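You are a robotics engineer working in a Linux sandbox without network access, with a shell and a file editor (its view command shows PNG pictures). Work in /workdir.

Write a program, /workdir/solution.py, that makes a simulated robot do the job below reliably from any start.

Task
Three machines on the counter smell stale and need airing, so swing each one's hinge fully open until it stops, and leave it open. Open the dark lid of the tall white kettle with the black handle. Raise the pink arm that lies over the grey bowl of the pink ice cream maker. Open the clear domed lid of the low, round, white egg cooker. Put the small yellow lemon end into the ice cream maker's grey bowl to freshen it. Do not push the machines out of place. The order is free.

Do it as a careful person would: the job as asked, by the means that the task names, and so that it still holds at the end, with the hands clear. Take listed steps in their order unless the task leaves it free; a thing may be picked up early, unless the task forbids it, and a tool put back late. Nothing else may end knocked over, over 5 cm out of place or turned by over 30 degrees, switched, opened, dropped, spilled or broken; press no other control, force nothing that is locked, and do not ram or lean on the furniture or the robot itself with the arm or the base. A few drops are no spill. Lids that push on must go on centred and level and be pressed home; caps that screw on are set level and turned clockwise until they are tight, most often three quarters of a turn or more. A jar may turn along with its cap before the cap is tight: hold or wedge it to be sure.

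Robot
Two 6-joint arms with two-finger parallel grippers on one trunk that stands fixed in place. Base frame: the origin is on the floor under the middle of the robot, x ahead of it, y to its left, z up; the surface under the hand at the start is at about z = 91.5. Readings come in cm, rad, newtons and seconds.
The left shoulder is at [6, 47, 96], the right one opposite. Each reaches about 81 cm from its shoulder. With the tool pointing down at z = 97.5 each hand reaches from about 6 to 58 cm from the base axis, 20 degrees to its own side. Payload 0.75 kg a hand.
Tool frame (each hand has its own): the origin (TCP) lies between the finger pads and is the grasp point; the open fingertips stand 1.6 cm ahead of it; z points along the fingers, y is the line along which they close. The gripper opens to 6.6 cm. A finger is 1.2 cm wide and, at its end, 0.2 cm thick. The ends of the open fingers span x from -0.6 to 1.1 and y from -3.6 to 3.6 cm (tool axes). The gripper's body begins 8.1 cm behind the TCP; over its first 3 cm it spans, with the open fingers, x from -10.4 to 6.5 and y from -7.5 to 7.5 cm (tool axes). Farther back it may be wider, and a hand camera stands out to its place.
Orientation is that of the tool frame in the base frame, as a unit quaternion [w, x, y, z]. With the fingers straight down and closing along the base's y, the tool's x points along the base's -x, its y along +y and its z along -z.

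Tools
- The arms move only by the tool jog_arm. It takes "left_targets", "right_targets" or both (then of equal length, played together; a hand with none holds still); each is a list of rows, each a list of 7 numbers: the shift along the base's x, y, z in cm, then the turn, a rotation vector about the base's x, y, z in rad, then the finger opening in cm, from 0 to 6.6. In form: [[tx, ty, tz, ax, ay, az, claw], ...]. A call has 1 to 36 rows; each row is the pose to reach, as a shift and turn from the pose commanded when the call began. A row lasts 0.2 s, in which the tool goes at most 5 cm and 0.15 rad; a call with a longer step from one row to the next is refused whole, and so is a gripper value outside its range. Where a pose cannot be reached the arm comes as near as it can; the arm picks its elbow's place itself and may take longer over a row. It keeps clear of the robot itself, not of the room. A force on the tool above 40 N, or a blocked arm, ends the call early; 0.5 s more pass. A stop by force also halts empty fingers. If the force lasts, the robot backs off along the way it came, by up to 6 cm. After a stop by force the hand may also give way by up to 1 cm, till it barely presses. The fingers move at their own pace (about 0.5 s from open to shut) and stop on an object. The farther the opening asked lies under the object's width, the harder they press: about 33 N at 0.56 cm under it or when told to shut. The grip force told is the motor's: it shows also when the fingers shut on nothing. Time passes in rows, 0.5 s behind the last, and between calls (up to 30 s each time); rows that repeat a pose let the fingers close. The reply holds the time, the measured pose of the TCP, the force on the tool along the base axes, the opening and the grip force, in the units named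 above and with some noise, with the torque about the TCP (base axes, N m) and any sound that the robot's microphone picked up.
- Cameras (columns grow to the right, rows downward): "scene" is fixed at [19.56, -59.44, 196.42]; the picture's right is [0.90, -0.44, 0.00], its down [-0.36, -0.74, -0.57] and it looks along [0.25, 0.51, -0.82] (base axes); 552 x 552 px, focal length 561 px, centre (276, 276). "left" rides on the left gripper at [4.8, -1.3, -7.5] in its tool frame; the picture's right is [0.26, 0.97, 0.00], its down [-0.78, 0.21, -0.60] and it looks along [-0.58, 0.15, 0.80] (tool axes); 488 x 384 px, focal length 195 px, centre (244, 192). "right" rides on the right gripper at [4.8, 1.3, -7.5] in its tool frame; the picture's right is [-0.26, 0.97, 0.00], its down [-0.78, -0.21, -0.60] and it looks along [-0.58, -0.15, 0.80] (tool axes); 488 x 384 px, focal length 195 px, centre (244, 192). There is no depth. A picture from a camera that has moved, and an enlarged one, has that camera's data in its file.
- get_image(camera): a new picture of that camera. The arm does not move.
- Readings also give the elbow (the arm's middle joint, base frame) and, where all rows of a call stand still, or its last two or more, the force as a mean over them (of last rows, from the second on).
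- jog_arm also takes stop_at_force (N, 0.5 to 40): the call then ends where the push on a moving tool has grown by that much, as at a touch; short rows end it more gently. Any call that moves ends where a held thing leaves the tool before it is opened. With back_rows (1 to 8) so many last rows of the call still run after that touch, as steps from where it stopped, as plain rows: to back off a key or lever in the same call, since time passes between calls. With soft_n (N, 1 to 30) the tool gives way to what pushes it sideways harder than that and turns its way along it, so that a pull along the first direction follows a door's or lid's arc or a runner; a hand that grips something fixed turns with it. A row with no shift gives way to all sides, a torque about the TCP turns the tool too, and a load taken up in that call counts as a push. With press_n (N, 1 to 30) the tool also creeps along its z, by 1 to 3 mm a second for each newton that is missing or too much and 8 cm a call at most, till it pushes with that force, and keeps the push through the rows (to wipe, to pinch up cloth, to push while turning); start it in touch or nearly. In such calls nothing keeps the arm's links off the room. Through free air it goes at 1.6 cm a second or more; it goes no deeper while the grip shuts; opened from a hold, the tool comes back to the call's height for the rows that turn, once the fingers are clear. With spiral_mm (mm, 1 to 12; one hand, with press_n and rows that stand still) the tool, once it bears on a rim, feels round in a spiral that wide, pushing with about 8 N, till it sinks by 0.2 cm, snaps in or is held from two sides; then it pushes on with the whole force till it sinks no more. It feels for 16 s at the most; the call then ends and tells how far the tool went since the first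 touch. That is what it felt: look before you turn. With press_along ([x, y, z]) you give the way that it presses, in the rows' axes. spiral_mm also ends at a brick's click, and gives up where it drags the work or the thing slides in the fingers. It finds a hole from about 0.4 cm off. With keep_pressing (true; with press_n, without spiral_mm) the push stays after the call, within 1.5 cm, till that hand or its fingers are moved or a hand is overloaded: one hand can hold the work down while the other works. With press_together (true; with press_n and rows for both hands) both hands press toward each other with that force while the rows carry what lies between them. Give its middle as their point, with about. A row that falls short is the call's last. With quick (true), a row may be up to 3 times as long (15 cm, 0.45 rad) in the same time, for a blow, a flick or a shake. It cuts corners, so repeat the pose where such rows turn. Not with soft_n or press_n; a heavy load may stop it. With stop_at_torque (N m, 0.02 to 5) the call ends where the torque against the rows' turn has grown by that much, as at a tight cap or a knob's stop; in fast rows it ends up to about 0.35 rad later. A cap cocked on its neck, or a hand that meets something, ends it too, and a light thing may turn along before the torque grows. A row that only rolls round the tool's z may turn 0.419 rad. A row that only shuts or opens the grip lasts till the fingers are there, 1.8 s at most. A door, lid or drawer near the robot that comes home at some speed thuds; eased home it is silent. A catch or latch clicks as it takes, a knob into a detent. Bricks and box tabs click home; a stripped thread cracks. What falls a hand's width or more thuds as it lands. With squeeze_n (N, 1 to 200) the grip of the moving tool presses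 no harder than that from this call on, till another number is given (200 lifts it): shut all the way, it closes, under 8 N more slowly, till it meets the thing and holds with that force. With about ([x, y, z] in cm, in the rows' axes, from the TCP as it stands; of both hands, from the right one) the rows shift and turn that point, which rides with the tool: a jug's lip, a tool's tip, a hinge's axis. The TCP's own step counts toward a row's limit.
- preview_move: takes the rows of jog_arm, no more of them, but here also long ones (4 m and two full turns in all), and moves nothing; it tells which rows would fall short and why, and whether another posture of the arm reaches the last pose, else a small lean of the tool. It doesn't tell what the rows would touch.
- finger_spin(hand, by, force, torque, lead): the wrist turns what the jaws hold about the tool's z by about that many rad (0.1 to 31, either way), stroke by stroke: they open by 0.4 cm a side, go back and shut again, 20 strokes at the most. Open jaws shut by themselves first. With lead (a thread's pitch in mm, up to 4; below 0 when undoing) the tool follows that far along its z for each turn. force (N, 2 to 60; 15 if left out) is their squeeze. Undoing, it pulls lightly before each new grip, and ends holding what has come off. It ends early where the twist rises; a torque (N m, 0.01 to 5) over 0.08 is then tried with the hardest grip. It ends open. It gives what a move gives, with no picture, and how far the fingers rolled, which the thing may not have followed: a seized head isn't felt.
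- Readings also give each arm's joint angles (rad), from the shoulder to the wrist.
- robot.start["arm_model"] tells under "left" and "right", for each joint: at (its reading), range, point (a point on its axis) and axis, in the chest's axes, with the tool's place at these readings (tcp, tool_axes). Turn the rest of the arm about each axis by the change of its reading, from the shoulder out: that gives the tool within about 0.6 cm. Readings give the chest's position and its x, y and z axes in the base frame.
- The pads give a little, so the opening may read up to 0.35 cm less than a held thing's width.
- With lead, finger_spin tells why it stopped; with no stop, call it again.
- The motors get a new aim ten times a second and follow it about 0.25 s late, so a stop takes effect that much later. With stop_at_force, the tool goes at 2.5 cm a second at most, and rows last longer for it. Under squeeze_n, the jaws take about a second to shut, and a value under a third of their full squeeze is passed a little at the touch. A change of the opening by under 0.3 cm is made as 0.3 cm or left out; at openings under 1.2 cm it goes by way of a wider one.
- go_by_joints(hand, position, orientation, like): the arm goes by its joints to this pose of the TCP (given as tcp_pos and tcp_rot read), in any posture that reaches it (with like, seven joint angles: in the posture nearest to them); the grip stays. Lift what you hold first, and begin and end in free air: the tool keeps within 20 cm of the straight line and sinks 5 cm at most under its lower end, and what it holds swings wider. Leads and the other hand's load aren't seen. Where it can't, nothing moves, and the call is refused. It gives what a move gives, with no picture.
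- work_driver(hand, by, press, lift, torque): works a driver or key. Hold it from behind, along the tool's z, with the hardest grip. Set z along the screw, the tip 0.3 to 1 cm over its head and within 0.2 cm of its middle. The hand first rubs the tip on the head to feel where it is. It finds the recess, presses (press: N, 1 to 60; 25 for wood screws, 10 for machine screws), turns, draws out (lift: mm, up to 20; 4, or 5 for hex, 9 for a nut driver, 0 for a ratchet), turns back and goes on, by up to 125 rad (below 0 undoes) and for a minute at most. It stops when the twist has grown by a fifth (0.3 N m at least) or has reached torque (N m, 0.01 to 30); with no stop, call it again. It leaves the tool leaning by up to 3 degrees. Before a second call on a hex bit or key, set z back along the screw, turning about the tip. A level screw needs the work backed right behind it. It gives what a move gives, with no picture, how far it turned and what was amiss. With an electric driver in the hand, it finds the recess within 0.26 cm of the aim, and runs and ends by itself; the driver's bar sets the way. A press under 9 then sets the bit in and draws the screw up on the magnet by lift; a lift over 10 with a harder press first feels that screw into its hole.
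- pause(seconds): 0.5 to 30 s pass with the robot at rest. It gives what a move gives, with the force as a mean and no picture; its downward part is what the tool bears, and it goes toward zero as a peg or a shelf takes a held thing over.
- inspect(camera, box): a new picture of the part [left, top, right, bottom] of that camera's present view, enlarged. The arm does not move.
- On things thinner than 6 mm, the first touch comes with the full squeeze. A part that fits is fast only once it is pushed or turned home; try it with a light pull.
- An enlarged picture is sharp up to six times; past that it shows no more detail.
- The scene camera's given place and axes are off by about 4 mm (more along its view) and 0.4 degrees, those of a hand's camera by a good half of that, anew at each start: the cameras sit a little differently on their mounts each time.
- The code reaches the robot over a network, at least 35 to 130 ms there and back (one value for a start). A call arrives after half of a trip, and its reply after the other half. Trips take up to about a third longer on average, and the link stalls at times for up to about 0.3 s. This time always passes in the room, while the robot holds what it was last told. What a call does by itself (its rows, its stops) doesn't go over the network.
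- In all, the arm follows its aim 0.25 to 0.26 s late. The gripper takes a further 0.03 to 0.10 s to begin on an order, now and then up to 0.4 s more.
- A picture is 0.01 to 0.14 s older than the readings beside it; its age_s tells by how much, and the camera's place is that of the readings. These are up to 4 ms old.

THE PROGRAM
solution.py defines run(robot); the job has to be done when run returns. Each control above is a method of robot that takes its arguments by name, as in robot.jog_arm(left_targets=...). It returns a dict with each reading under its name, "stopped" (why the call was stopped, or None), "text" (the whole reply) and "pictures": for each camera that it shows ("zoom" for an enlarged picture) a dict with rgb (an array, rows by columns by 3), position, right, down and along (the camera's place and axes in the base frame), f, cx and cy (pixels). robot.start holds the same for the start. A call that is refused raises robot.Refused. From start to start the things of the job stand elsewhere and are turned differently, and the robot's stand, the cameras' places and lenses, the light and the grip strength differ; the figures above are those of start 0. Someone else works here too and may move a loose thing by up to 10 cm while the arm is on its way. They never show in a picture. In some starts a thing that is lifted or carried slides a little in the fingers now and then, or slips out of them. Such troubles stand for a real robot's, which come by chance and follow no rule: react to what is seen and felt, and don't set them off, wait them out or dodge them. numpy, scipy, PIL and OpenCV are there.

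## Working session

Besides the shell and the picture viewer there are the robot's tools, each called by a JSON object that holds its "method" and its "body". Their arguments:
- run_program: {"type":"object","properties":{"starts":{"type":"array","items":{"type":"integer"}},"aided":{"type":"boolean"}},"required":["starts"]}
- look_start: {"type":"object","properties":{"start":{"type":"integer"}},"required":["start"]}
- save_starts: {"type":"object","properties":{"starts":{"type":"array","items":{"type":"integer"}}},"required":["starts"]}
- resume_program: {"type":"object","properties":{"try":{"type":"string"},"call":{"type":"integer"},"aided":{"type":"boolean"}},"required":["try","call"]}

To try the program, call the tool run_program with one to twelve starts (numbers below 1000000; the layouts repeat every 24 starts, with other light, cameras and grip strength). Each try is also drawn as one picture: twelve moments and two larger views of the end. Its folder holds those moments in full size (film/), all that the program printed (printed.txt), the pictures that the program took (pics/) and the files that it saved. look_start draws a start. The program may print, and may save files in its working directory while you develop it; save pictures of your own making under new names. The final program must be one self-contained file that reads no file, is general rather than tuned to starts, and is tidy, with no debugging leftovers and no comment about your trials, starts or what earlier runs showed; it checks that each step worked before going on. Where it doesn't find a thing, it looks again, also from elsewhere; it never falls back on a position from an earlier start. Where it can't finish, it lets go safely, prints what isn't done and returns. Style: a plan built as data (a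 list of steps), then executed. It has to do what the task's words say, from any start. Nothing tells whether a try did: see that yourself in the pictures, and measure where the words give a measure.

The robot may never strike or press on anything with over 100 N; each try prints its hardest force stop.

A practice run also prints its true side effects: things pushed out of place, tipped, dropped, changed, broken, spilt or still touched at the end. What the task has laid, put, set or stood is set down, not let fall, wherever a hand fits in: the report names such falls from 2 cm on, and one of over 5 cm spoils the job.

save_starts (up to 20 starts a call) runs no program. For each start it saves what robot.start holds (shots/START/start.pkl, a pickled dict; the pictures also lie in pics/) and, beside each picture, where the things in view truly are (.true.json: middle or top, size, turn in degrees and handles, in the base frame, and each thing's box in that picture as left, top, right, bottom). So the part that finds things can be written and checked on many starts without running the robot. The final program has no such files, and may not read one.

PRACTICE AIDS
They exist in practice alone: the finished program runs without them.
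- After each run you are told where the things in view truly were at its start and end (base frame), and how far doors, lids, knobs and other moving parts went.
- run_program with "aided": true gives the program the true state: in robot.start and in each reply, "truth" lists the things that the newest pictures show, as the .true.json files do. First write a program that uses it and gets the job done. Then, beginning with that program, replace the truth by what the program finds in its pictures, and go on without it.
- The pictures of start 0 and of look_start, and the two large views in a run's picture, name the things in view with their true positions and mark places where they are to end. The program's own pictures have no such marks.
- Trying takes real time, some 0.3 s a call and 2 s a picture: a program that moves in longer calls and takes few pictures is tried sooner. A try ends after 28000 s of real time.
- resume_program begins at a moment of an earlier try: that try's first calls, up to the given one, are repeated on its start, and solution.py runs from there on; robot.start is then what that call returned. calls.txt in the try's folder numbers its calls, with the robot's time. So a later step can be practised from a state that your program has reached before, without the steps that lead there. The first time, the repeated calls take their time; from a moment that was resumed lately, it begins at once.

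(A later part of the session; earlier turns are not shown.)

```bash
cd /workdir/dev && cat p3_vision.py p4_arm.py
```

```text
# ------------------------------------------------------------------ vision

class View:
    """A picture, its camera, and the pieces that may stand in its way."""

    def __init__(self, picture, blockers=()):
        self.rgb, self.blockers = np.asarray(picture["rgb"], np.float32), list(blockers)
        self.f, self.centre = picture["f"], np.array([picture["cx"], picture["cy"]])
        self.size = np.array(self.rgb.shape[1::-1])
        axes = np.column_stack([picture[k] for k in ("right", "down", "along")])
        self.frame = self.told_frame = pose(picture["position"], rotvec_of(axes))
        self.soft = cv2.GaussianBlur(np.sqrt(self.rgb + 8), (0, 0), 1.0)
        gy, gx = np.gradient(self.soft, axis=(0, 1))
        xx, yy, xy = (gx * gx).sum(2), (gy * gy).sum(2), (gx * gy).sum(2)
        self.grain, self.blurred = np.dstack([xx - yy, 2 * xy]) / (xx + yy + 0.15 ** 2)[..., None], {}

    @cached_property
    def tones(self):
        """For each tone of a piece, the pixels that may have it."""
        smooth = cv2.GaussianBlur(self.rgb, (0, 0), 0.8) + 6
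        plain = (np.ptp(smooth, axis=2) < 0.35 * smooth.max(2)) & (smooth.min(2) > 50) & (smooth.max(2) < 250)
        cast = np.median(smooth[plain] / smooth[plain][:, 1:2], axis=0) if plain.sum() > 500 else 1
        r, g, b = np.log(smooth / cast).transpose(2, 0, 1)
        neutral = (abs(r - g) < 0.14) & (abs(g - b) < 0.25)
        bright = np.median(g[plain]) if plain.sum() > 500 else 5
        return {"white": neutral & (g > bright - 0.6), "grey": neutral, "dark": g < bright - 0.3,
                "pink": (r - g > 0.14) & (g - b < 0.5 * (r - g)), "red": (r - g > 0.5) & (g - b < 0.5 * (r - g)),
                "yellow": (g - b > 0.4) & (r - g < 0.45 * (g - b)) & (r - g > -0.12)}

    @property
    def eye(self):
        return self.frame[:3, 3]

    def depth(self, points):
        return (points - self.eye) @ self.frame[:3, 2]

    def project(self, points):
        local = (points - self.eye) @ self.frame[:3, :3]
        return self.centre + self.f * local[..., :2] / np.maximum(local[..., 2:], 0.2)

    def onto_level(self, pixels, z):
        rays = np.concatenate([(pixels - self.centre) / self.f, np.ones_like(pixels[..., :1])], -1)
        rays = rays @ self.frame[:3, :3].T
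        return self.eye + rays * (z - self.eye[2]) / rays[..., 2:]

    def shows(self, pixels):
        return ((pixels > 2) & (pixels < self.size - 2)).all(-1)

    def lookup(self, image, pixels):
        index = np.clip(pixels, 0, self.size - 1).astype(int)
        return image[index[..., 1], index[..., 0]]

    def unhidden(self, points, blockers):
        seen = self.shows(self.project(points))
        rays = unit(points - self.eye)
        for piece, T in blockers:
            if piece.flat or piece.clear:
                continue
            sight = apply(T, piece.centre) - self.eye
            near = seen & (sight @ sight - (rays @ sight) ** 2 < piece.radius ** 2)
            if near.any():
                back = inverse(T)
                seen[near] = ~piece.hides(apply(back, points[near]), apply(back, self.eye))
        return seen

    def outline(self, thing, spacing=4, others=()):
        """Visible outline points of a thing, their outward normals in the picture, and their pieces' numbers."""
        placed, found = thing.placed(), [(np.zeros((0, 3)), np.zeros((0, 2)), np.zeros(0, int))]
        for number, (piece, T) in enumerate(placed):
            corners = apply(T, piece.corners)
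            corners = corners[self.depth(corners) > 0.5]
            if not piece.drawn or len(corners) < 3:
                continue
            pixels = self.project(corners)
            a = cv2.convexHull(pixels.astype(np.float32), returnPoints=False)[:, 0]
            b = np.roll(a, -1)
            sides = pixels[b] - pixels[a]
            lengths = np.linalg.norm(sides, axis=1) + 1e-9
            starts = np.r_[0, np.cumsum(lengths)]
            along = np.arange(spacing / 2, min(starts[-1], 4000), spacing)
            k = np.searchsorted(starts, along) - 1
            points = corners[a[k]] + (corners[b[k]] - corners[a[k]]) * ((along - starts[k]) / lengths[k])[:, None]
            seen = self.unhidden(points, [p for p in placed if p[0] is not piece and p[0].name != piece.within])
            normals = sides[k, ::-1] * (1, -1) / lengths[k, None]
            found.append((points[seen], normals[seen], np.full(seen.sum(), number)))
        points, normals, numbers = [np.concatenate(column) for column in zip(*found)]
        seen = self.unhidden(points, self.blockers + [p for other in others for p in other.placed()])
        return points[seen], normals[seen], numbers[seen]

    def agreement(self, pixels, normals, blur):
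        """Mean, over the last axis of points, of how well the picture's edges run along an outline."""
        if blur not in self.blurred:
            self.blurred[blur] = cv2.GaussianBlur(self.grain, (0, 0), blur)
        grain = self.lookup(self.blurred[blur], pixels)
        along = grain[..., 0] * (normals[:, 0] ** 2 - normals[:, 1] ** 2) + grain[..., 1] * 2 * normals.prod(1)
        return (along * self.shows(pixels)).sum(-1) / max(len(normals), 1)

    def edge_offsets(self, pixels, normals, reach):
        """Distance along each normal to the likeliest edge, and its weight."""
        steps = np.arange(-reach - 1, reach + 1.01, 0.5)
        line = pixels[:, None] + normals[:, None] * steps[:, None] - 0.5
        colours = np.stack([map_coordinates(self.soft[..., c], [line[..., 1], line[..., 0]], order=1, mode="nearest")
                            for c in range(3)], -1)
        slope = np.linalg.norm(np.gradient(colours, axis=1), axis=2)
        before, middle, after = slope[:, :-2], slope[:, 1:-1], slope[:, 2:]
        peaks = np.where((middle >= before) & (middle > after), middle, 0)
        best = np.arange(len(pixels)), np.argmax(np.sqrt(peaks) * np.exp(-(steps[1:-1] / reach) ** 2), 1)
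        fine = 0.25 * (after - before)[best] / np.maximum((2 * middle - before - after)[best], 1e-6)
        return steps[1:-1][best[1]] + fine.clip(-0.25, 0.25), np.minimum(peaks[best] / 0.12, 1) ** 2

    def best_shift(self, shape, place, reach, step, others):
        """Score and (x, y, yaw) of the best fit of a shape, in edges and tones, within reach of a place."""
        thing = standing(shape, *place)
        scale = self.f / max(self.depth(thing.frame[:3, 3]), 10)
        points, normals, numbers = self.outline(thing, 1.2 * scale, others)
        steps = np.arange(-reach, reach + 0.01, step)
        shifts = np.array([(x, y, 0) for x in steps for y in steps])
        pixels = self.project(points + shifts[:, None])
        edges = self.agreement(pixels, normals, round(0.35 * step * scale + 0.5, 0)) * len(points) / (len(points) + 30)
        wanted = np.array([piece.tone or "" for piece in shape.pieces])[numbers]
        inside = pixels - 0.5 * scale * normals
        matching = sum(self.lookup(mask, inside[:, wanted == tone]).sum(1) for tone, mask in self.tones.items())
        scores = edges * matching / ((wanted != "").sum() + 10)
        return scores.max(), tuple(place + shifts[scores.argmax()])

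    def search(self, shape, others):
        """The best score and place of a shut machine anywhere on the counter."""
        rough = [self.best_shift(shape, (x, y, yaw), 6, 1, others)
                 for x in range(34, 80, 12) for y in range(-66, 67, 12) for yaw in range(0, 360, 45)]
        spots = []
        for _, place in sorted(rough, reverse=True):
            if len(spots) < 3 and all(np.hypot(place[0] - x, place[1] - y) > 3 for x, y in spots):
                spots.append(place[:2])
        return max(self.best_shift(shape, (x, y, yaw), 2, 0.4, others) for x, y in spots for yaw in range(0, 360, 8))


@dataclass
class Match:
    """A state that lays outlines on a picture's edges, and how well each outline lies."""
    mean: np.ndarray
    spread: np.ndarray
    merit: float
    scores: dict


class Belief:
    """A Kalman filter over the machines' places and the errors of joints and cameras."""

    def __init__(self):
        self.mean, self.spread, self.slots = np.zeros(0), np.zeros((0, 0)), {}

    def __getitem__(self, name):
        return self.mean[self.slots[name]]

    def reset(self, name, deviations, values=0):
        if name not in self.slots:
            self.slots[name] = np.arange(len(deviations)) + len(self.mean)
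            self.mean, self.spread = np.pad(self.mean, (0, len(deviations))), np.pad(self.spread, (0, len(deviations)))
        slot = self.slots[name]
        self.mean[slot], self.spread[slot], self.spread[:, slot] = values, 0, 0
        self.loosen(name, deviations)

    def reset_part(self, name, index, value, deviation):
        k = self.slots[name][index]
        self.mean[k], self.spread[k], self.spread[:, k] = value, 0, 0
        self.spread[k, k] = deviation ** 2

    def loosen(self, name, deviations):
        self.spread[self.slots[name], self.slots[name]] += np.square(deviations) + 1e-10

    def thing(self, shape, state=None):
        return standing(shape, *(self.mean if state is None else state)[self.slots[shape.name]])

    def outlines(self, view, camera, shapes, state, spacing):
        """Outline pixels of the shapes, their normals, their owners, and their motion with the state."""
        view.frame = camera(state)
        things = [self.thing(shape, state) for shape in shapes]
        parts, normals, owners = [], [], []
        for thing in things:
            points, across, numbers = view.outline(thing, spacing, [t for t in things if t is not thing])
            swings = np.array([piece.swings for piece in thing.shape.pieces])[numbers]
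            parts.append((apply(inverse(thing.frame), points[~swings]), apply(inverse(thing.lid_frame), points[swings])))
            normals += [across[~swings], across[swings]]
            owners += [(thing.shape.name, flag) for flag in sorted(swings)]

        def pixels_at(state):
            view.frame = camera(state)
            moved = [self.thing(shape, state) for shape in shapes]
            return view.project(np.vstack([np.vstack([apply(t.frame, body), apply(t.lid_frame, lid)])
                                           for t, (body, lid) in zip(moved, parts)]))

        nearby = np.stack([pixels_at(state + step) for step in 1e-5 * np.eye(len(state))], -1)
        pixels = pixels_at(state)
        return pixels, np.vstack(normals), owners, (nearby - pixels[..., None]) / 1e-5

    def refine(self, view, camera, shapes, state):
        """Pull the outlines onto the picture's edges, weighed against what is believed."""
        prior = inverse(self.spread)
        for reach in (7, 5, 4, 3, 2.5):
            pixels, normals, owners, motion = self.outlines(view, camera, shapes, state, 4)
            if len(pixels) < 12:
                return Match(self.mean, self.spread, -np.inf, {})
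            offsets, strength = view.edge_offsets(pixels, normals, reach)
            J, change = np.einsum("ni,nij->nj", normals, motion), np.zeros(len(state))
            for _ in range(4):
                weight = 0.25 * strength / (1 + ((offsets - J @ change) / (0.35 * reach)) ** 2)
                certainty = J.T @ (J * weight[:, None]) + prior
                change = np.linalg.solve(certainty, J.T @ (weight * offsets) - prior @ (state - self.mean))
            state = state + change
        hits = strength * np.exp(-(offsets - J @ change) ** 2 / 2)
        scores = {owner: hits[[o == owner for o in owners]] for owner in set(owners)}
        surprise = (state - self.mean) @ prior @ (state - self.mean)
        return Match(state, inverse(certainty), (hits - 0.4).sum() - 0.5 * surprise,
                     {owner: own.sum() / max(len(own), 12) for owner, own in scores.items()})

    def match(self, view, camera, shapes, tries=3):
        """The likeliest state in view of a picture: a random search that narrows, then a fine fit."""
        pixels, normals, _, motion = self.outlines(view, camera, shapes, self.mean, 8)
        chance, root = np.random.default_rng(0), np.linalg.cholesky(self.spread)
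        draws = np.zeros((1, len(root)))
        for scatter, blur, keep in ((1.4, 5, 150), (0.6, 3.5, 100), (0.3, 2.5, 60), (0.15, 1.5, 300)):
            draws = draws[chance.integers(len(draws), size=2500)]
            draws = draws + scatter * chance.normal(size=draws.shape)
            shifts = np.tensordot(draws, motion @ root, (1, 2))
            best = np.argsort(-view.agreement(pixels + shifts, normals, blur))[:keep]
            draws, shifts = draws[best], shifts[best]
        starts, taken = [self.mean], 0 * pixels
        for _ in range(tries):
            apart = np.linalg.norm(shifts - taken, axis=2).sum(1) > 3 * len(pixels)
            draws, shifts = draws[apart], shifts[apart]
            if len(draws):
                starts.append(self.mean + root @ draws[0])
                taken = shifts[0]
        return max((self.refine(view, camera, shapes, start) for start in starts), key=lambda m: m.merit)


# -------------------------------------------------------------------- arms

class Trouble(Exception):
    """A step did not go as it should."""


WIDE = 6.6
SAG = np.radians([0, 0.65, 0.33, 0, -0.1, 0])
FRICTION = np.radians([0.1, 0.8, 0.42, 0.2, 0.28, 0.2])
JOINT_ERROR = np.radians([2.5, 1.5, 1.5, 4.5, 3, 4.5])


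class Arm:
    """One arm. Its poses are true ones: the readings, put right by the believed joint errors."""

    def __init__(self, robot, side, belief):
        self.robot, self.side, self.belief, self.sign = robot, side, belief, 1 if side == "right" else -1
        self.shoulder = np.add(robot.start["chest position"], robot.start["arm_model"][side]["point"][1])
        self.opening, self.lead, self.parked = WIDE, np.zeros(6), True
        belief.reset(side, JOINT_ERROR)
        belief.reset(side + " camera", [0.2] * 3 + [0.005] * 3)
        self.read(robot.start)
        self.start_afresh()

    def start_afresh(self):
        self.commanded, self.aim, self.trim = self.told_pose, self.told_joints, np.zeros(6)

    def read(self, reply):
        w, x, y, z = reply[self.side + "_tcp_rot"]
        self.told_pose = pose(reply[self.side + "_tcp_pos"], Rotation.from_quat([x, y, z, w]).as_rotvec())
        self.told_joints = np.delete(reply[self.side + "_joint angles"], 2) * [self.sign, 1, 1, self.sign, 1, self.sign]
        self.width = reply[self.side + "_width"]

    def tool_at(self, q):
        return link_frames(self.shoulder, q)[-1]

    @property
    def joints(self):
        return self.told_joints + self.belief[self.side]

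    @property
    def pose(self):
        return self.tool_at(self.joints)

    def pieces(self, q, opening):
        frames = link_frames(self.shoulder, q)
        return gripper_pieces(frames[-1], opening) + [(LENS[self.sign], frames[-1])] + \
            [(piece, frames[k]) for k, piece in LINKS.items()]

    def solve(self, T):
        """Joint angles for a pose that the arm takes with ease, else None."""
        q = joints_for(self.shoulder, T)
        if q is None:
            return None
        told = q - self.belief[self.side]
        within = (told > JOINT_RANGE[:, 0] + 0.04).all() and (told < JOINT_RANGE[:, 1] - 0.04).all()
        return q if within and told[2] > 0.55 and told[4] > 0.2 else None

    def reaches(self, poses):
        return all(self.solve(T) is not None for T in poses)

    def play(self, path, hold=1, **options):
        """Run through joint angles, leading each joint by its friction."""
        poses = [self.commanded]
        for q in path:
            aim = q - self.belief[self.side]
            self.lead, self.aim = np.clip(self.lead + (aim - self.aim) / 0.004, -1, 1), aim
            poses += spaced(poses[-1], self.tool_at(aim - SAG + FRICTION * self.lead + self.trim), 4.8)
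        poses = poses[1:] + poses[-1:] * hold
        for first in range(0, len(poses), 36):
            batch = poses[first:first + 36]
            rows = [difference(T, self.commanded).tolist() + [float(self.opening)] for T in batch]
            try:
                reply = self.robot.jog_arm(**{self.side + "_targets": rows}, **options)
            except self.robot.Refused as refusal:
                self.aim = self.told_joints
                raise Trouble(f"a move of the {self.side} arm was refused: {refusal}") from None
            self.read(reply)
            self.commanded = batch[-1]
            if reply["stopped"]:
                self.start_afresh()
                raise Trouble(f"the {self.side} arm was stopped: {reply['stopped']}")

    def glide(self, poses, pace=1.0):
        """Go straight from pose to pose."""
        way = [self.tool_at(self.aim + self.belief[self.side])] + list(poses)
        path = [joints_for(self.shoulder, T) for A, B in zip(way, way[1:]) for T in spaced(A, B, pace)]
        if any(q is None for q in path):
            raise Trouble(f"the way is out of the {self.side} arm's reach")
        self.play(path)

    def settle(self, within=0.15):
        """Work off what the soft joints fall short of their aim."""
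        for _ in range(3):
            goal = self.aim + self.belief[self.side]
            if np.linalg.norm(difference(self.tool_at(goal), self.pose)[:3]) < within:
                return
            self.trim = np.clip(self.trim + 0.8 * (self.aim - self.told_joints), -0.02, 0.02)
            self.aim = self.told_joints
            self.play([goal])

    def grip(self, force):
        """Shut the fingers with a limited force; gives the width at which they come to rest."""
        self.opening = 0
        for _ in range(4):
            before = self.width
            self.play([], hold=4, squeeze_n=force)
            if abs(self.width - before) < 0.1:
                break
        return self.width

    def release(self, by):
        self.opening = min(self.width + by, WIDE)
        self.play([], hold=4)


def clearance(pieces, things, floor=COUNTER):
    """The least distance from the pieces to the things and to the floor level, up to 5 cm."""
    points = np.vstack([apply(T, piece.skin) for piece, T in pieces])
    least = min(points[:, 2].min() - floor, 5)
    for piece, T in (placed for thing in things for placed in thing.placed() if not placed[0].flat):
        near = points[np.linalg.norm(points - apply(T, piece.centre), axis=1) < piece.radius + least]
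        if len(near):
            least = min(least, piece.distance(apply(inverse(T), near)).min())
    return least
```

```bash
cd /workdir/dev && cat p5_site.py p6_lids.py
```

```text
# ------------------------------------------------------- seeing and moving

YAW, ANGLE = 2, 3


def backed(T, by, up=0):
    """A tool pose drawn back along the fingers, and raised toward the hand's back."""
    return T @ pose((-up, 0, -by))


class Site:
    """The robot, with what it believes about the counter before it."""

    def __init__(self, robot):
        self.robot, self.belief = robot, Belief()
        self.arms = [Arm(robot, side, self.belief) for side in ("left", "right")]
        self.belief.reset("scene", [0.4, 0.4, 0.7] + [0.008] * 3)
        self.found, self.confirmed, self.taken_from = [], [], {}

    @property
    def things(self):
        return [self.belief.thing(shape) for shape in self.found]

    def arms_near(self, place):
        return sorted(self.arms, key=lambda arm: np.linalg.norm(arm.shoulder - place))

    def look(self, arm=None):
        """A new picture from an arm's camera or else the scene's, with the camera's pose as a function of the state."""
        name = arm.side if arm else "scene"
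        view, slots = View(self.robot.get_image(camera=name)["pictures"][name]), self.belief.slots
        self.belief.reset("jitter", [0.06] * 3 + [0.003] * 3)
        if arm:
            self.belief.loosen(name, np.full(6, 0.001))
            told, mount = arm.told_joints, inverse(arm.tool_at(arm.told_joints)) @ view.told_frame

        def camera(state):
            error = state[slots[name + " camera" if arm else name]] + state[slots["jitter"]]
            frame = arm.tool_at(told + state[slots[name]]) @ mount if arm else view.told_frame
            return frame @ pose(error[:3], error[3:])

        view.camera = camera
        self.align(view)
        return view

    def align(self, view):
        view.frame = view.camera(self.belief.mean)
        view.blockers = [placed for arm in self.arms for placed in arm.pieces(arm.joints, arm.width)
                         if placed[0].distance(apply(inverse(placed[1]), view.eye)) > 0.8]

    def absorb(self, view, shape=None, part=None, values=()):
        """Learn from a view if it shows the shape; for a part of its state that is in doubt, each value is tried."""
        belief = deepcopy(self.belief)
        match = belief.match(view, view.camera, self.found)
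        if part:
            slot = belief.slots[shape.name][part]
            belief.reset_part(shape.name, part, match.mean[slot], 150)
            starts = np.tile(match.mean, (len(values) + 1, 1))
            starts[1:, slot] = values
            match = max((belief.refine(view, view.camera, self.found, start) for start in starts), key=lambda m: m.merit)
        needed = [(shape.name, swings) for swings in ((False, True) if part == ANGLE else (False,))] if shape else []
        seen = match.merit > 10 and all(match.scores.get(owner, 0) > (0.3 if owner[1] else 0.4) for owner in needed)
        if seen:
            self.belief.mean, self.belief.spread = match.mean, match.spread
        self.align(view)
        return seen

    def overviews(self, hands_first=False):
        """Views of the counter: the scene camera's, and each hand's from high up before the counter's edge."""
        if not hands_first:
            yield self.look()
        for arm in reversed(self.arms):
            for y, heading in ((0.55, 30), (0.85, 10)):
                arm.opening = WIDE
                self.travel(arm, aimed((22, y * arm.shoulder[1], COUNTER + 33), heading * arm.sign, 75))
                yield self.look(arm)
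        self.park()
        yield self.look()

    def discover(self, shapes, hands_first=False):
        """Search view after view until each of the machines is found."""
        for view in self.overviews(hands_first):
            if self.found:
                self.absorb(view)
            for shape in shapes:
                score, place = (0, None) if shape in self.found else view.search(shape, self.things)
                if score > 0.2:
                    self.belief.reset(shape.name, [4, 4, 10, 0.3], [*place, 0])
                    match = self.belief.refine(view, view.camera, self.found + [shape], self.belief.mean)
                    if match.scores.get((shape.name, False), 0) > 0.4:
                        self.belief.mean, self.belief.spread = match.mean, match.spread
                        self.found.append(shape)
                    self.align(view)
            if all(shape in self.found for shape in shapes):
                return
        raise Trouble("not found: " + ", ".join(shape.name for shape in shapes if shape not in self.found))

    def inspect(self, shape):
        """Measure a machine with a hand's camera, from one place after another until it is seen."""
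        if shape not in self.found:
            self.discover([shape], hands_first=True)
        target = apply(self.belief.thing(shape).frame, Z * (shape.hinge[2] / 2 + 8))
        arm = self.arms_near(target)[0]
        bearing = np.degrees(np.arctan2(*(target - arm.shoulder)[1::-1]))
        known = shape in self.confirmed
        doubt = (ANGLE, np.arange(0, shape.travel + 6, 8)) if known else (YAW, np.arange(-165, 180, 30))
        for turned, pitch in ((0, 55), (25, 60), (-25, 60), (0, 70)):
            T = aimed(target, bearing + turned, pitch) @ pose((6, 0, -20))
            if arm.reaches([T]) and clearance(arm.pieces(arm.solve(T), WIDE), self.things) > 3:
                arm.opening = WIDE
                self.travel(arm, T)
                if self.absorb(self.look(arm), shape, *doubt):
                    self.confirmed += [] if known else [shape]
                    return self.belief.thing(shape)
        if known:
            self.belief.loosen(shape.name, [1.5, 1.5, 8, 0])
        else:
            self.found.remove(shape)
        raise Trouble(f"the {shape.name} is not seen from near")

    def travel(self, arm, T, pace=3.0):
        """Swing the joints to a pose, by a way that keeps clear of the machines; the other arm makes room."""
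        self.park(but=arm)
        start, goal, things = arm.joints, arm.solve(T), self.things
        if goal is None:
            raise Trouble(f"a pose is out of the {arm.side} arm's reach")

        def room(q):
            return clearance(arm.pieces(q, max(arm.opening, arm.width)), things)

        def drawn_back(q, by):
            return joints_for(arm.shoulder, pose(by) @ arm.tool_at(q))

        def steps(a, b):
            fine = [arm.tool_at(q) for q in np.linspace(a, b, 9)]
            moves = np.array([difference(B, A) for A, B in zip(fine, fine[1:])])
            count = 8 * max(np.linalg.norm(moves[:, :3], axis=1).max() / pace,
                            np.linalg.norm(moves[:, 3:], axis=1).max() / 0.1)
            return list(np.linspace(a, b, int(count) + 2)[1:])

        needed = min(2.5, room(start) - 0.3, room(goal) - 0.3)
        routes = [[]] + [route for by in ((-4, 0, 4), (-10, 0, 2), (-2, 0, 10), (-12, 0, 10))
                         for a, b in [(drawn_back(start, by), drawn_back(goal, by))] for route in ([b], [a], [a, b])]
        for route in routes + [[arm.solve(self.rest_pose(arm))]]:
            if any(q is None or q[2] < 0.55 or q[4] > JOINT_RANGE[4, 1] for q in route):
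                continue
            way = [start, *route, goal]
            path = [q for a, b in zip(way, way[1:]) for q in steps(a, b)]
            if all(room(q) >= needed for q in path):
                arm.trim, arm.parked = np.zeros(6), False
                return arm.play(path)
        raise Trouble(f"the {arm.side} arm has no clear way")

    def rest_pose(self, arm):
        return aimed((arm.shoulder[0] + 17, arm.shoulder[1], COUNTER + 22), 0, 85)

    def park(self, but=None):
        for arm in self.arms:
            if arm is not but and not arm.parked:
                self.travel(arm, self.rest_pose(arm))
                arm.parked = True

    def let_go(self):
        """After trouble: put back what is carried, open the fingers and draw them away."""
        for arm in self.arms:
            if arm.side in self.taken_from and arm.width > 1:
                self.travel(arm, backed(self.taken_from[arm.side], 9))
                arm.glide([backed(self.taken_from[arm.side], 0.3)])
            self.taken_from.pop(arm.side, None)
            if arm.opening < arm.width - 0.5:
                arm.release(2)
            if not arm.parked and clearance(arm.pieces(arm.joints, arm.width), self.things) < 2:
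                arm.glide([backed(arm.pose, 6)])


# -------------------------------------------------------------------- lids
# A stroke moves a lid on from any angle under its limit. It gives its tool
# poses for a heading, from one clear of the machine to one clear of it again.

@dataclass(frozen=True)
class Lift:
    """A grip on a lid's handle. Heading and pitches are in the lid's frame, so that the
    fingers' closing line stays fixed to the lid and the handle only pivots about it."""
    limit: float
    headings: tuple
    point: tuple
    width: float
    pitches: tuple
    angle: float

    @property
    def opening(self):
        return min(self.width + 2.5, WIDE)

    def poses(self, thing, heading):
        arc = [replace(thing, angle=angle).lid_frame
               @ backed(aimed(self.point, heading, np.interp(angle, (0, self.angle), self.pitches)), 0.5)
               for angle in np.linspace(thing.angle, self.angle, 12)]
        return [backed(arc[0], 5, 1), *arc, backed(arc[-1], 3.5, 1.5)]

    def perform(self, arm, poses):
        before, *arc, after = poses
        arm.glide([before, backed(arc[0], 0, 0.3), arc[0]])
        arm.settle()
        if abs(arm.grip(15) - self.width) > 0.7:
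            raise Trouble("the fingers missed the handle")
        arm.glide(arc[1:], 0.7)
        arm.release(2)
        arm.glide([after])


@dataclass(frozen=True)
class Push:
    """A fingertip's push on a lid's inside, from lead degrees short of it to a little beyond its stop."""
    limit: float
    headings: tuple
    point: tuple
    opening: float
    pitch: float
    lead: float
    beyond: float

    def tool(self, thing, heading, tip, pitch):
        finger = np.sign(heading) * (self.opening / 2 + 0.1) if self.opening else 0
        return thing.frame @ aimed(tip, heading, pitch) @ pose((-0.1, -finger, -1.6))

    def arc(self, thing, heading, start):
        return [self.tool(thing, heading, apply(turn(Y, angle, thing.shape.hinge), self.point), self.pitch)
                for angle in np.linspace(start, thing.shape.travel + self.beyond, 12)]

    def poses(self, thing, heading):
        arc = self.arc(thing, heading, thing.angle - self.lead)
        return [backed(arc[0], 6), *arc, backed(arc[-1], 10)]

    def perform(self, arm, poses):
        before, *arc, after = poses
        arm.glide([before, backed(arc[0], 3)])
        arm.settle()
        arm.glide(arc, 0.5)
        arm.settle()
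        arm.glide([backed(arc[-1], 1.5)], 0.3)
        arm.glide([after], 1.5)


@dataclass(frozen=True)
class Pry(Push):
    """A push that begins under a shut lid. The lower finger goes in at the spout and levers the lid
    off its catch, while its back, on the rim, holds the light kettle down. Lever: tip's x, z and pitch."""
    lever: tuple

    def tool(self, thing, heading, tip, pitch):
        across = 2.7 * np.tan(np.radians(heading))
        return thing.frame @ aimed(np.add(tip, across * Y), heading, pitch, -90) @ pose((-0.3, -WIDE / 2, -1.6))

    def poses(self, thing, heading):
        if thing.angle > 2 * self.lead:
            return super().poses(thing, heading)
        way = [self.tool(thing, heading, (x, 0, z), pitch) for x, z, pitch in self.lever]
        way += self.arc(thing, heading, 2 * self.lead)
        return [backed(way[0], 6), *way, backed(way[-1], 8)]


@dataclass(frozen=True)
class OpenLid:
    """Step: swing a machine's hinge open up to its stop."""
    goal: str
    shape: Shape
    strokes: tuple
    attempts: int = 5

    def is_done(self, site):
        return site.inspect(self.shape).angle > self.shape.travel - 4

    def act(self, site):
        shape, thing = self.shape, site.belief.thing(self.shape)
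        stroke = next(stroke for stroke in self.strokes if thing.angle < stroke.limit)
        arm, heading = self.choose(site, stroke, thing)
        arm.opening = stroke.opening
        site.travel(arm, stroke.poses(thing, heading)[0])
        site.absorb(site.look(arm), shape)
        try:
            stroke.perform(arm, stroke.poses(site.belief.thing(shape), heading))
            site.belief.reset_part(shape.name, ANGLE, getattr(stroke, "angle", shape.travel), 3)
        finally:
            site.belief.loosen(shape.name, [0.3, 0.3, 2, 0])

    def choose(self, site, stroke, thing):
        """The arm and the heading for which all poses are in reach and clear of the other machines."""
        others = [other for other in site.things if other.shape is not self.shape]
        for arm in site.arms_near(thing.frame[:3, 3]):
            for heading in stroke.headings:
                poses = stroke.poses(thing, heading)
                if arm.reaches(poses) and all(clearance(arm.pieces(arm.solve(T), WIDE), others) > 1 for T in poses):
                    return arm, heading
        raise Trouble(f"no arm gets at the {self.shape.name}")
```

```bash
cd /workdir/dev && cat p7_lemon.py p8_plan.py mk.sh dbg.py hooks.py z.py
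```

```text
# --------------------------------------------------------------- the lemon

PEEL = lathe((2, 0), (1.85, 0.7), (1.35, 1.5), (0.45, 2.2), sides=24)


def silhouette(pixels):
    """Convex outline of pixels, its area and its middle."""
    hull = cv2.convexHull(pixels.astype(np.float32))
    moments = cv2.moments(hull)
    return hull, moments["m00"], np.array([moments["m10"], moments["m01"]]) / max(moments["m00"], 1e-6)


def lemon_spots(view, things):
    """Yellow patches that may be the lemon end on the counter: how well each fits, and where it lies."""
    count, labels, sizes, _ = cv2.connectedComponentsWithStats(view.tones["yellow"].astype(np.uint8))
    spots = []
    for label in np.flatnonzero(sizes[1:, cv2.CC_STAT_AREA] > 30) + 1:
        patch, area, middle = silhouette(np.argwhere(labels == label)[:, ::-1] + 0.5)
        place = view.onto_level(middle, COUNTER + 1)
        if view.depth(place) < 5 or not (20 < place[0] < 70 and abs(place[1]) < 75):
            continue
        for _ in range(3):
            model, expected, centre = silhouette(view.project(PEEL + place - Z))
            place = place + view.onto_level(middle, COUNTER + 1) - view.onto_level(centre, COUNTER + 1)
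        shared = cv2.intersectConvexConvex(patch, model)[0]
        if area < 1.7 * expected and view.unhidden(place[None], [p for thing in things for p in thing.placed()])[0]:
            spots.append((shared / (area + expected - shared), place - Z))
    return sorted((spot for spot in spots if spot[0] > 0.3), key=lambda spot: -spot[0])


def grasp_pose(place, heading, pitch, roll):
    """Fingertips just off the counter, where the lemon end is widest."""
    return backed(aimed(place + Z * (0.2 + 0.7 * np.cos(np.radians(pitch))), heading, pitch, roll), 1.6) @ pose((-0.1, 0, 0))


@dataclass(frozen=True)
class PutLemon:
    """Step: set the lemon end down in the maker's bowl. Way: the tool's x, z and pitch in the maker's frame."""
    goal: str
    way: tuple
    headings: tuple
    squeeze: float
    attempts: int = 6

    def way_in(self, site):
        """The arm that serves the bowl, and its poses from before the maker down into the bowl."""
        if MAKER not in site.confirmed or site.belief.thing(MAKER).angle < MAKER.travel - 8:
            raise Trouble("the ice cream maker's bowl is not open")
        frame = site.belief.thing(MAKER).frame
        for arm in site.arms_near(frame[:3, 3]):
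            for heading in self.headings:
                poses = [frame @ aimed((x, 0, z), heading, pitch, 180) for x, z, pitch in self.way]
                if arm.reaches(poses):
                    return arm, poses
        raise Trouble("no arm reaches into the bowl")

    def is_done(self, site):
        arm, poses = self.way_in(site)
        arm.opening = WIDE
        site.travel(arm, poses[0])
        arm.glide(poses[1:2], 1.5)
        view = site.look(arm)
        site.absorb(view, MAKER)
        arm.glide(poses[:1], 1.5)
        frame = site.belief.thing(MAKER).frame
        yellow = np.argwhere(view.tones["yellow"])[:, ::-1] + 0.5
        inside = [np.linalg.norm(view.onto_level(yellow, COUNTER + z)[:, :2] - frame[:2, 3], axis=1) < 6 for z in (8.2, 17)]
        return np.all(inside, axis=0).sum() > 0.25 * silhouette(view.project(apply(frame, PEEL + 7.2 * Z)))[1]

    def act(self, site):
        arm, poses = self.way_in(site)
        self.pick(site, arm, arm.solve(poses[0]))
        site.travel(arm, poses[0], 2.0)
        arm.glide(poses[1:2])
        site.absorb(site.look(arm), MAKER)
        _, poses = self.way_in(site)
        try:
            self.check_hold(arm)
            arm.glide(poses[1:-1], 0.8)
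            arm.settle()
            arm.glide(poses[-1:], 0.4)
            arm.settle()
            arm.release(1)
            del site.taken_from[arm.side]
        finally:
            nearest = np.argmin([np.linalg.norm(T[:3, 3] - arm.pose[:3, 3]) for T in poses])
            arm.glide(poses[max(nearest - 1, 0)::-1], 0.8)

    def check_hold(self, arm):
        if not 1.5 < arm.width < 4.6:
            raise Trouble("the lemon end is not in the fingers")

    def sightings(self, site, arm):
        """Views that show something like the lemon end, each with its place."""
        for view in chain([site.look(arm)], site.overviews()):
            for _, place in lemon_spots(view, site.things)[:2]:
                yield view, place

    def pick(self, site, arm, onward):
        """Follow up each sighting until the lemon end is under the fingers, then take it."""
        for view, place in self.sightings(site, arm):
            grasp = self.close_in(site, arm, view, place, onward)
            if grasp is not None:
                arm.glide([grasp], 0.6)
                arm.settle()
                arm.grip(self.squeeze)
                self.check_hold(arm)
                site.taken_from[arm.side] = grasp
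                arm.glide([backed(grasp, 9)], 0.8)
                return self.check_hold(arm)
        raise Trouble("the lemon end is not found")

    def close_in(self, site, arm, view, place, onward):
        """Come down over the lemon end, looking at each height; start over wherever it is seen to lie instead."""
        for _ in range(5):
            grasp = self.best_grasp(site, arm, view, place, onward)
            if grasp is None:
                return None
            arm.opening = WIDE
            site.travel(arm, backed(grasp, 9))
            for height in (9, 3.2):
                arm.glide([backed(grasp, height)])
                arm.settle(0.25)
                view = site.look(arm)
                site.absorb(view)
                fit, seen = next((spot for spot in lemon_spots(view, site.things)
                                  if np.linalg.norm(spot[1] - place) < 15), (0, place))
                shift, place = seen - place, seen
                if fit < 0.55 or np.linalg.norm(shift) > 1.5:
                    break
                grasp = pose(shift) @ grasp
            else:
                arm.glide([backed(grasp, 3)])
                return grasp
            arm.glide([backed(grasp, 9)])
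            if not fit:
                return None
        return None

    def best_grasp(self, site, arm, view, place, onward):
        """The grasp with most room from the machines and from whatever else shows colour on the counter."""
        fingers = [(x, side * y, z) for side in (-1, 1) for x in (-1.5, 0, 1.5) for y in (3.5, 4.5, 5.5) for z in (0, -3)]
        coloured, things = ~(view.tones["grey"] | view.tones["yellow"]), site.things
        best, best_score = None, -np.inf
        for pitch, roll, heading in product((90, 76, 62), (0, 180), range(-180, 180, 15)):
            grasp = grasp_pose(place, heading, pitch, roll)
            joints = [arm.solve(backed(grasp, height)) for height in (0, 4.5, 9)]
            if any(q is None for q in joints):
                continue
            points = apply(grasp, fingers)
            crowded = view.lookup(coloured, view.project(points)) & view.unhidden(points, view.blockers)
            cost = 3 * crowded.mean() + 0.02 * (90 - pitch) + 0.15 * np.abs(joints[0] - onward)[3:].sum()
            if 2.5 - cost > best_score:
                room = min(clearance(arm.pieces(q, WIDE), things, 0) for q in joints)
                if room > 0.3 and min(room, 2.5) - cost > best_score:
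                    best, best_score = grasp, min(room, 2.5) - cost
        return best


# ---------------------------------------------------------------- the plan

@dataclass(frozen=True)
class Find:
    """Step: find the machines on the counter."""
    goal: str
    shapes: tuple
    attempts: int = 1

    def is_done(self, site):
        return all(shape in site.found for shape in self.shapes)

    def act(self, site):
        site.discover(self.shapes)


@dataclass(frozen=True)
class ClearHands:
    """Step: bring both hands back from the counter."""
    goal: str
    attempts: int = 2

    def is_done(self, site):
        return all(arm.parked for arm in site.arms)

    def act(self, site):
        site.park()


JOB = [
    OpenLid("open the kettle's lid", KETTLE, (
        Pry(limit=np.inf, headings=(15, 0, -15), point=(-2.4, 0, 19.2), opening=WIDE, pitch=10, lead=8, beyond=1.5,
            lever=((-3.75, 18.3, 56), (-3.3, 18.6, 44), (-3.1, 18.95, 32), (-3, 19.7, 20), (-2.9, 20.7, 10))),)),
    OpenLid("open the egg cooker's lid", COOKER, (
        Lift(limit=36, headings=(0, 30, -30, 60, -60), point=(-2, 0, 17.8), width=2.7, pitches=(50, -5), angle=48),
        Push(limit=np.inf, headings=(0, 15, -15), point=(-4.8, 0, 13.7), opening=0, pitch=-8, lead=32, beyond=2))),
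    OpenLid("raise the ice cream maker's arm", MAKER, (
        Lift(limit=45, headings=(0,), point=(-3.4, 0, 20.8), width=5.3, pitches=(40, -25), angle=55),
        Push(limit=np.inf, headings=(30, -30), point=(-3.2, 0, 18.8), opening=WIDE, pitch=18, lead=6, beyond=3))),
    PutLemon("put the lemon end into the ice cream maker's bowl", headings=(-30, 30), squeeze=5,
             way=((-12, 22, 50), (-5, 21.5, 43), (-0.5, 20, 43), (0.2, 16, 58), (0.2, 12.5, 71), (0.3, 10.3, 78))),
]

# The job's steps come twice: the second round makes sure that all still holds.
PLAN = [Find("find the machines", (KETTLE, COOKER, MAKER)), *JOB, *reversed(JOB[:-1]), ClearHands("draw the hands back")]


def carry_out(site, step):
    """Act until the step's own check says that it is done; tells whether it came to that."""
    for attempts_left in range(step.attempts, -1, -1):
        try:
            if step.is_done(site):
                return True
            if attempts_left:
                step.act(site)
        except Trouble as trouble:
            print(f"Trying to {step.goal}: {trouble}")
            with suppress(Trouble):
                site.let_go()
    return False


def run(robot):
    site = Site(robot)
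    done = {step.goal: carry_out(site, step) for step in PLAN}
    for goal, success in done.items():
        print("Done:" if success else "NOT DONE:", goal)
#!/bin/bash
# mk.sh            -> clean solution;  mk.sh dev [extra.py] -> with tracing
cd /workdir/dev; F="p1_geom.py p2_things.py p3_vision.py p4_arm.py p5_site.py p6_lids.py p7_lemon.py p8_plan.py"
[ -n "$1" ] && F="$F dbg.py hooks.py $2"
cat $F > ../solution.py; python3 -c "import ast;ast.parse(open('/workdir/solution.py').read())"
import pickle,sys,json,time,glob,os
np.set_printoptions(precision=2,suppress=True,linewidth=170)
def overlay(view,things,sc=1,col=(0,255,0),im=None,text=None):
    if im is None:
        im=(255*(view.rgb[:,:,::-1]/255.)**.7).astype(np.uint8).copy();im=cv2.resize(im,None,fx=sc,fy=sc)
    for t in things:
        for u in view.project(view.outline(t,4)[0]): cv2.circle(im,(int((u[0]*sc-.5)*16),int((u[1]*sc-.5)*16)),12,col,-1,cv2.LINE_AA,4)
    if text: cv2.putText(im,text,(5,20),0,.6,(0,255,255),2)
    return im
def grid(ims,n,size=None):
    if size: ims=[cv2.resize(i,size,interpolation=cv2.INTER_AREA) for i in ims]
    h=max(i.shape[0] for i in ims);w=max(i.shape[1] for i in ims)
    ims=[cv2.copyMakeBorder(i,0,h-i.shape[0],0,w-i.shape[1],0) for i in ims]
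    while len(ims)%n: ims.append(ims[0]*0)
    return np.vstack([np.hstack(ims[i:i+n]) for i in range(0,len(ims),n)])
def true_things(s):
    dy=5 if s%24==5 else 0
    return [Thing(KETTLE,pose((42.25,12.5+dy,91.5))@turn(Z,-90)),Thing(COOKER,pose((42,-11+dy,91.5))),Thing(MAKER,pose((54,-38+dy,91.5)))]
def read_pose(a,s):
    return pose(a[s+'_tcp_pos'],Rotation.from_quat(a[s+'_tcp_rot'],scalar_first=True).as_rotvec())
def read_q(a,s):
    sg=1 if s=='right' else -1
    return np.array(a[s+'_joint angles'])[[0,1,3,4,5,6]]*[sg,1,1,sg,1,sg]
SH={'left':np.array([6,47,96.]),'right':np.array([6,-47,96.])}
LOG=[];TRUTH={};ZOOM=False;VERBOSE=True
class Spy:
    def __init__(s,r): s.last={};s.r=r;s.start=r.start;s.Refused=r.Refused;s.see(r.start)
    def see(s,a):
        s.last.update(a)
        for t in a.get('truth',[]): TRUTH[t['name']]=t
    def __getattr__(s,k):
        def f(**kw):
            a=getattr(s.r,k)(**kw);s.see(a)
            if k=='jog_arm':
                ex=[l for l in a['text'].split('\n') if not l.startswith(('left_','right_','chest','clock','stops so','left joints','right joints'))and l.strip()]
                if ex: say('    !',ex)
            return a
        return f
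_out=open('trace.txt','w')
def say(*a): print(*a,file=_out,flush=True)
_print=print
def print(*a,**k):
    _print(*a,**k)
    if not k: say('>>>',*a)
LIDS={'kettle':'kettle lid','egg cooker':'egg cooker lid','ice cream maker':'ice cream maker arm'}
def tr(n):
    t=TRUTH.get(LIDS[n],{});return t.get('now'),t.get('pivot')
def wrap(cls,name,after=None,before=None):
    f=getattr(cls,name)
    def g(*a,**k):
        if before: before(*a,**k)
        r=f(*a,**k)
        if after: after(r,*a,**k)
        return r
    setattr(cls,name,g)
SITE=[None];LASTM=[]
_init=Site.__init__
def init(self,robot): _init(self,Spy(robot));SITE[0]=self
Site.__init__=init
def after_look(v,site,arm=None):
    p=site.robot.last['pictures'][arm.side if arm else 'scene']
    v.entry=dict(n=len(LOG),p=p,side=arm.side if arm else None,arms={a.side:(a.told_joints,a.width) for a in site.arms},truth=dict(TRUTH),mean=site.belief.mean.copy(),spread=site.belief.spread.copy(),slots=dict(site.belief.slots),frame=v.frame,found=[s.name for s in site.found],t=site.robot.last['clock']);LOG.append(v.entry)
wrap(Site,'look',after_look)
wrap(Belief,'refine',lambda m,*a:LASTM.append(m))
def after_absorb(ok,site,view,shape=None,part=None,values=()):
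    M=LASTM[-len(values)-1:] if part else LASTM[-4:];m=max(M,key=lambda m:m.merit);LASTM.clear()
    view.entry.update(after=site.belief.mean.copy(),frame=view.frame,shape=shape and shape.name,part=part,ok=ok)
    s=f"{view.entry['t']:5.0f} look {view.entry['n']} {view.entry['side']} {'ok' if ok else 'NOT SEEN'} {m.merit:.0f}"
    if shape:
        k=site.belief.slots[shape.name]
        if part: s+=' (next %.0f)'%max([x.merit for x in M if abs((x.mean[k[part]]-m.mean[k[part]]+180)%360-180)>6]+[-99])
        s+=f" {shape.name[:6]} {[round(float(m.scores.get((shape.name,j),0)),2) for j in(False,True)]} {m.mean[k]} {tr(shape.name) if TRUTH else ''}"
    say(s)
wrap(Site,'absorb',after_absorb,lambda *a,**k:LASTM.clear())
wrap(View,'search',lambda r,v,shape,o:say('      search',shape.name,'%.2f'%r[0],np.array(r[1])))
wrap(Site,'discover',lambda r,site,*a,**k:say('      found',[(s.name[:6],site.belief[s.name].round(1).tolist()) for s in site.found],[{k[0][:3]:round(float(v),2) for k,v in m.scores.items() if not k[1]} for m in LASTM[-3:]]))
def state(arm):
    return f"{arm.side} {arm.pose[:3,3]} err {difference(arm.pose,arm.tool_at(arm.aim+arm.belief[arm.side]))[:3]} w {arm.width}"
def zoom(c,r=12):
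    site=SITE[0];v=View(site.robot.start['pictures']['scene'])
    u=v.project(np.array(c));rr=r*v.f/v.depth(np.array(c));box=[int(x) for x in np.clip(np.r_[u-rr,u+rr],0,552)]
    if box[2]>box[0]+20 and box[3]>box[1]+20: site.robot.inspect(camera='scene',box=box)
wrap(Arm,'settle',lambda r,arm,*a:say('        settled',state(arm)))
def after_grip(r,arm,*a):
    say('        grip',state(arm),arm.robot.last[arm.side+'_finger_force'])
    if ZOOM: zoom(arm.pose[:3,3])
wrap(Arm,'grip',after_grip)
def before_release(arm,*a):
    say('        release',state(arm))
    if ZOOM: zoom(arm.pose[:3,3])
wrap(Arm,'release',None,before_release)
_spots=lemon_spots
def lemon_spots(view,things):
    r=_spots(view,things);say('      spots',view.entry['n'],[(round(float(f),2),p[:2].round(2).tolist()) for f,p in r],TRUTH.get('lemon end',{}).get('centre',''));return r
def after_grasp(T,step,site,arm,*a):
    say('      grasp',None if T is None else (np.degrees(arm.solve(T)).round(),T[:3,2].round(2),'room %.1f'%clearance(arm.pieces(arm.solve(T),WIDE),site.things,0)))
wrap(PutLemon,'best_grasp',after_grasp)
wrap(PutLemon,'is_done',lambda r,*a:say('      in bowl',r))
_run=run
def run(robot):
    try: _run(robot)
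    finally:
        pickle.dump(LOG,open('log.pkl','wb'))
        say('joints',*[np.degrees(SITE[0].belief[s]).round(1) for s in('left','right')])
ZOOM=True
```

```bash
cd /workdir && ls runs | tail -5; cat runs/012*/trace.txt | cut -c1-220; cat runs/012*/printed.txt | cut -c1-300 | head -40
```

```text
009_start0
009_start21
010_start21
011_start0
012_start4
      search kettle 0.31 [ 41.2  12.2 272. ]
      search egg cooker 0.41 [ 41.4 -10.6   0. ]
      search ice cream maker 0.43 [ 53.6 -37.4   0. ]
      found [('kettle', [41.7, 13.1, 269.9, -0.0]), ('egg co', [41.4, -10.6, -0.6, -0.1]), ('ice cr', [53.4, -37.5, -0.1, 0.0])] [{'ket': 0.74}, {'egg': 0.76, 'ket': 0.74}, {'ice': 0.8, 'egg': 0.76, 'ket': 0.74}]
   17 look 1 left ok 125 (next 111) kettle [0.71, 0.73] [ 41.88  12.86 270.27   0.03] (-0.0, [42.2, 6.3, 111.4])
   23 look 2 left ok 163 kettle [0.65, 0.78] [ 41.69  12.85 269.82  -0.05] (-0.0, [42.2, 6.3, 111.4])
        settled left [ 42.8   16.51 115.54] err [ 0.05 -0.    0.09] w 6.6
        settled left [ 42.4    9.29 123.32] err [-0.03 -0.07 -0.07] w 6.6
   47 look 3 left ok 136 (next 123) kettle [0.68, 0.88] [ 41.73  12.67 270.23  82.26] (81.9, [42.3, 6.2, 111.4])
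   56 look 4 right ok 180 (next 160) egg co [0.77, 0.53] [ 41.61 -10.66   0.47  -0.04] (-0.0, [50.8, -11.0, 99.3])
   62 look 5 right ok 230 egg co [0.8, 0.61] [ 41.62 -10.73   0.47  -0.01] (-0.0, [50.8, -11.0, 99.3])
        settled right [ 39.43 -10.66 109.75] err [0.13 0.09 0.07] w 5.19
        grip right [ 39.55 -10.69 109.9 ] err [0.25 0.05 0.22] w 2.73 14.3
        release right [ 50.25 -10.58 114.74] err [-0.01  0.08  0.38] w 2.73
   84 look 6 right ok 233 (next 217) egg co [0.75, 0.65] [ 41.64 -10.73  -0.45  46.81] (48.3, [50.8, -11.0, 99.3])
   92 look 7 right NOT SEEN 154 egg co [0.0, 0.65] [ 41.84 -10.47  -0.39  46.83] (48.3, [50.8, -11.0, 99.3])
        settled right [ 34.26 -10.78 107.72] err [ 0.03 -0.1  -0.21] w 0.0
        settled right [ 57.4  -10.72 111.28] err [-0.04  0.13  0.03] w 0.0
  125 look 8 right ok 231 (next 218) egg co [0.76, 0.68] [ 41.65 -10.64  -0.24  99.22] (100.0, [50.8, -11.0, 99.3])
  130 look 9 right ok 147 (next 54) ice cr [0.84, 0.91] [ 53.87 -37.44  -0.05  -0.04] (-0.0, [65.0, -38.0, 111.5])
  134 look 10 right ok 109 ice cr [0.82, 0.89] [ 53.86 -37.43   0.05  -0.04] (-0.0, [65.0, -38.0, 111.5])
        settled right [ 50.02 -37.41 112.73] err [-0.05  0.02  0.11] w 6.6
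        grip right [ 50.02 -37.4  112.66] err [-0.05  0.03  0.05] w 5.19 15.3
        release right [ 56.56 -37.24 124.21] err [-0.26  0.18  0.2 ] w 5.19
  151 look 11 right ok 167 (next 139) ice cr [0.84, 0.92] [ 53.93 -37.33   0.16  56.67] (55.7, [65.0, -38.0, 111.5])
  156 look 12 right ok 59 ice cr [0.81, 0.7] [ 53.96 -37.31   0.21  56.3 ] (55.7, [65.0, -38.0, 111.5])
        settled right [ 52.97 -42.51 123.21] err [ 0.05 -0.08  0.04] w 6.6
        settled right [ 66.17 -41.2  126.72] err [ 0.   -0.24  0.4 ] w 6.6
  178 look 13 right ok 162 (next 130) ice cr [0.8, 0.8] [ 53.94 -37.35   0.02  94.05] (95.0, [65.0, -38.0, 111.5])
  189 look 14 right ok 197 ice cr [0.83, 0.33] [ 54.01 -37.28   0.19  94.39] (95.0, [65.0, -38.0, 111.5])
      in bowl False
      spots 15 [(0.87, [34.72, -31.85])] [34.7, -32.5, 92.6]
      grasp (array([  28.,   -1.,  117.,    0.,   65., -122.]), array([-0.,  0., -1.]), 'room 3.6')
        settled right [ 34.54 -31.7  102.44] err [-0.09  0.1   0.14] w 6.6
  195 look 16 right ok 75
      spots 16 [(0.94, [34.7, -31.87])] [34.7, -32.5, 92.6]
        settled right [ 34.72 -31.85  96.53] err [ 0.1  -0.04  0.03] w 6.6
  199 look 17 right NOT SEEN 8
      spots 17 [(0.96, [34.68, -31.9])] [34.7, -32.5, 92.6]
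        settled right [ 34.66 -31.93  93.38] err [ 0.06 -0.08  0.08] w 6.6
        grip right [ 34.59 -32.07  93.07] err [-0.   -0.22 -0.23] w 3.81 3.8
    ! ['stopped in row 12 (right hand): the held thing left the tool; the commanded pose is now the measured one']
>>> Trying to put the lemon end into the ice cream maker's bowl: the right arm was stopped: stopped in row 12 (right hand): the held thing left the tool; the commanded pose is now the measured one
    ! ['stopped in row 10 (right hand): the force on the tool passed its limit at 40 N (the readings are from after the stop); the commanded pose is now the measured one']
  219 look 18 right ok 434 ice cr [0.84, 0.97] [ 54.03 -37.28   0.25  94.24] (95.0, [65.0, -38.0, 111.5])
      in bowl False
      spots 19 [(0.86, [34.97, -31.77])] [34.9, -32.4, 92.6]
      grasp (array([  28.,   -1.,  116.,    0.,   65., -122.]), array([-0.,  0., -1.]), 'room 3.4')
        settled right [ 34.94 -31.65 102.5 ] err [0.06 0.07 0.2 ] w 6.6
  226 look 20 right ok 80
      spots 20 [(0.95, [34.9, -31.8])] [34.9, -32.4, 92.6]
        settled right [ 34.92 -31.73  96.63] err [0.1  0.02 0.13] w 6.6
  229 look 21 right NOT SEEN 8
      spots 21 [(0.96, [34.91, -31.83])] [34.9, -32.4, 92.6]
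        settled right [ 34.77 -31.78  93.18] err [-0.05  0.   -0.12] w 6.6
        grip right [ 34.78 -31.77  93.14] err [-0.04  0.01 -0.16] w 3.84 4.6
  248 look 22 right ok 337 ice cr [0.84, 0.95] [ 54.05 -37.28   0.28  93.74] (95.0, [65.0, -38.0, 111.5])
        settled right [ 54.44 -37.37 104.37] err [ 0.2  -0.1   0.37] w 3.66
        settled right [ 54.22 -37.06 103.83] err [-0.13  0.21  2.03] w 3.63
        release right [ 54.22 -37.06 103.83] err [-0.13  0.21  2.03] w 3.63
  272 look 23 right ok 267 ice cr [0.57, 0.85] [ 54.02 -37.31   0.21  92.99] (95.0, [65.0, -38.0, 111.5])
      in bowl True
  281 look 24 right ok 127 (next 105) ice cr [0.72, 0.79] [ 54.02 -37.29   0.18  95.23] (95.0, [65.0, -38.0, 111.5])
  286 look 25 right ok 215 (next 210) egg co [0.75, 0.6] [ 41.89 -10.33   0.1   99.56] (100.0, [50.8, -11.0, 99.3])
  295 look 26 left ok 144 (next 138) kettle [0.69, 0.77] [ 42.01  13.08 270.63  81.69] (81.9, [42.3, 6.2, 111.4])
>>> Done: find the machines
>>> Done: open the kettle's lid
>>> Done: open the egg cooker's lid
>>> Done: raise the ice cream maker's arm
>>> Done: put the lemon end into the ice cream maker's bowl
>>> Done: draw the hands back
joints [ 0.6 -0.1  0.1 -0.1  1.3  1.6] [-0.7 -0.6  0.5  3.5 -0.9  5.6]
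Trying to put the lemon end into the ice cream maker's bowl: the right arm was stopped: stopped in row 12 (right hand): the held thing left the tool; the commanded pose is now the measured one
Done: find the machines
Done: open the kettle's lid
Done: open the egg cooker's lid
Done: raise the ice cream maker's arm
Done: put the lemon end into the ice cream maker's bowl
Done: draw the hands back
```

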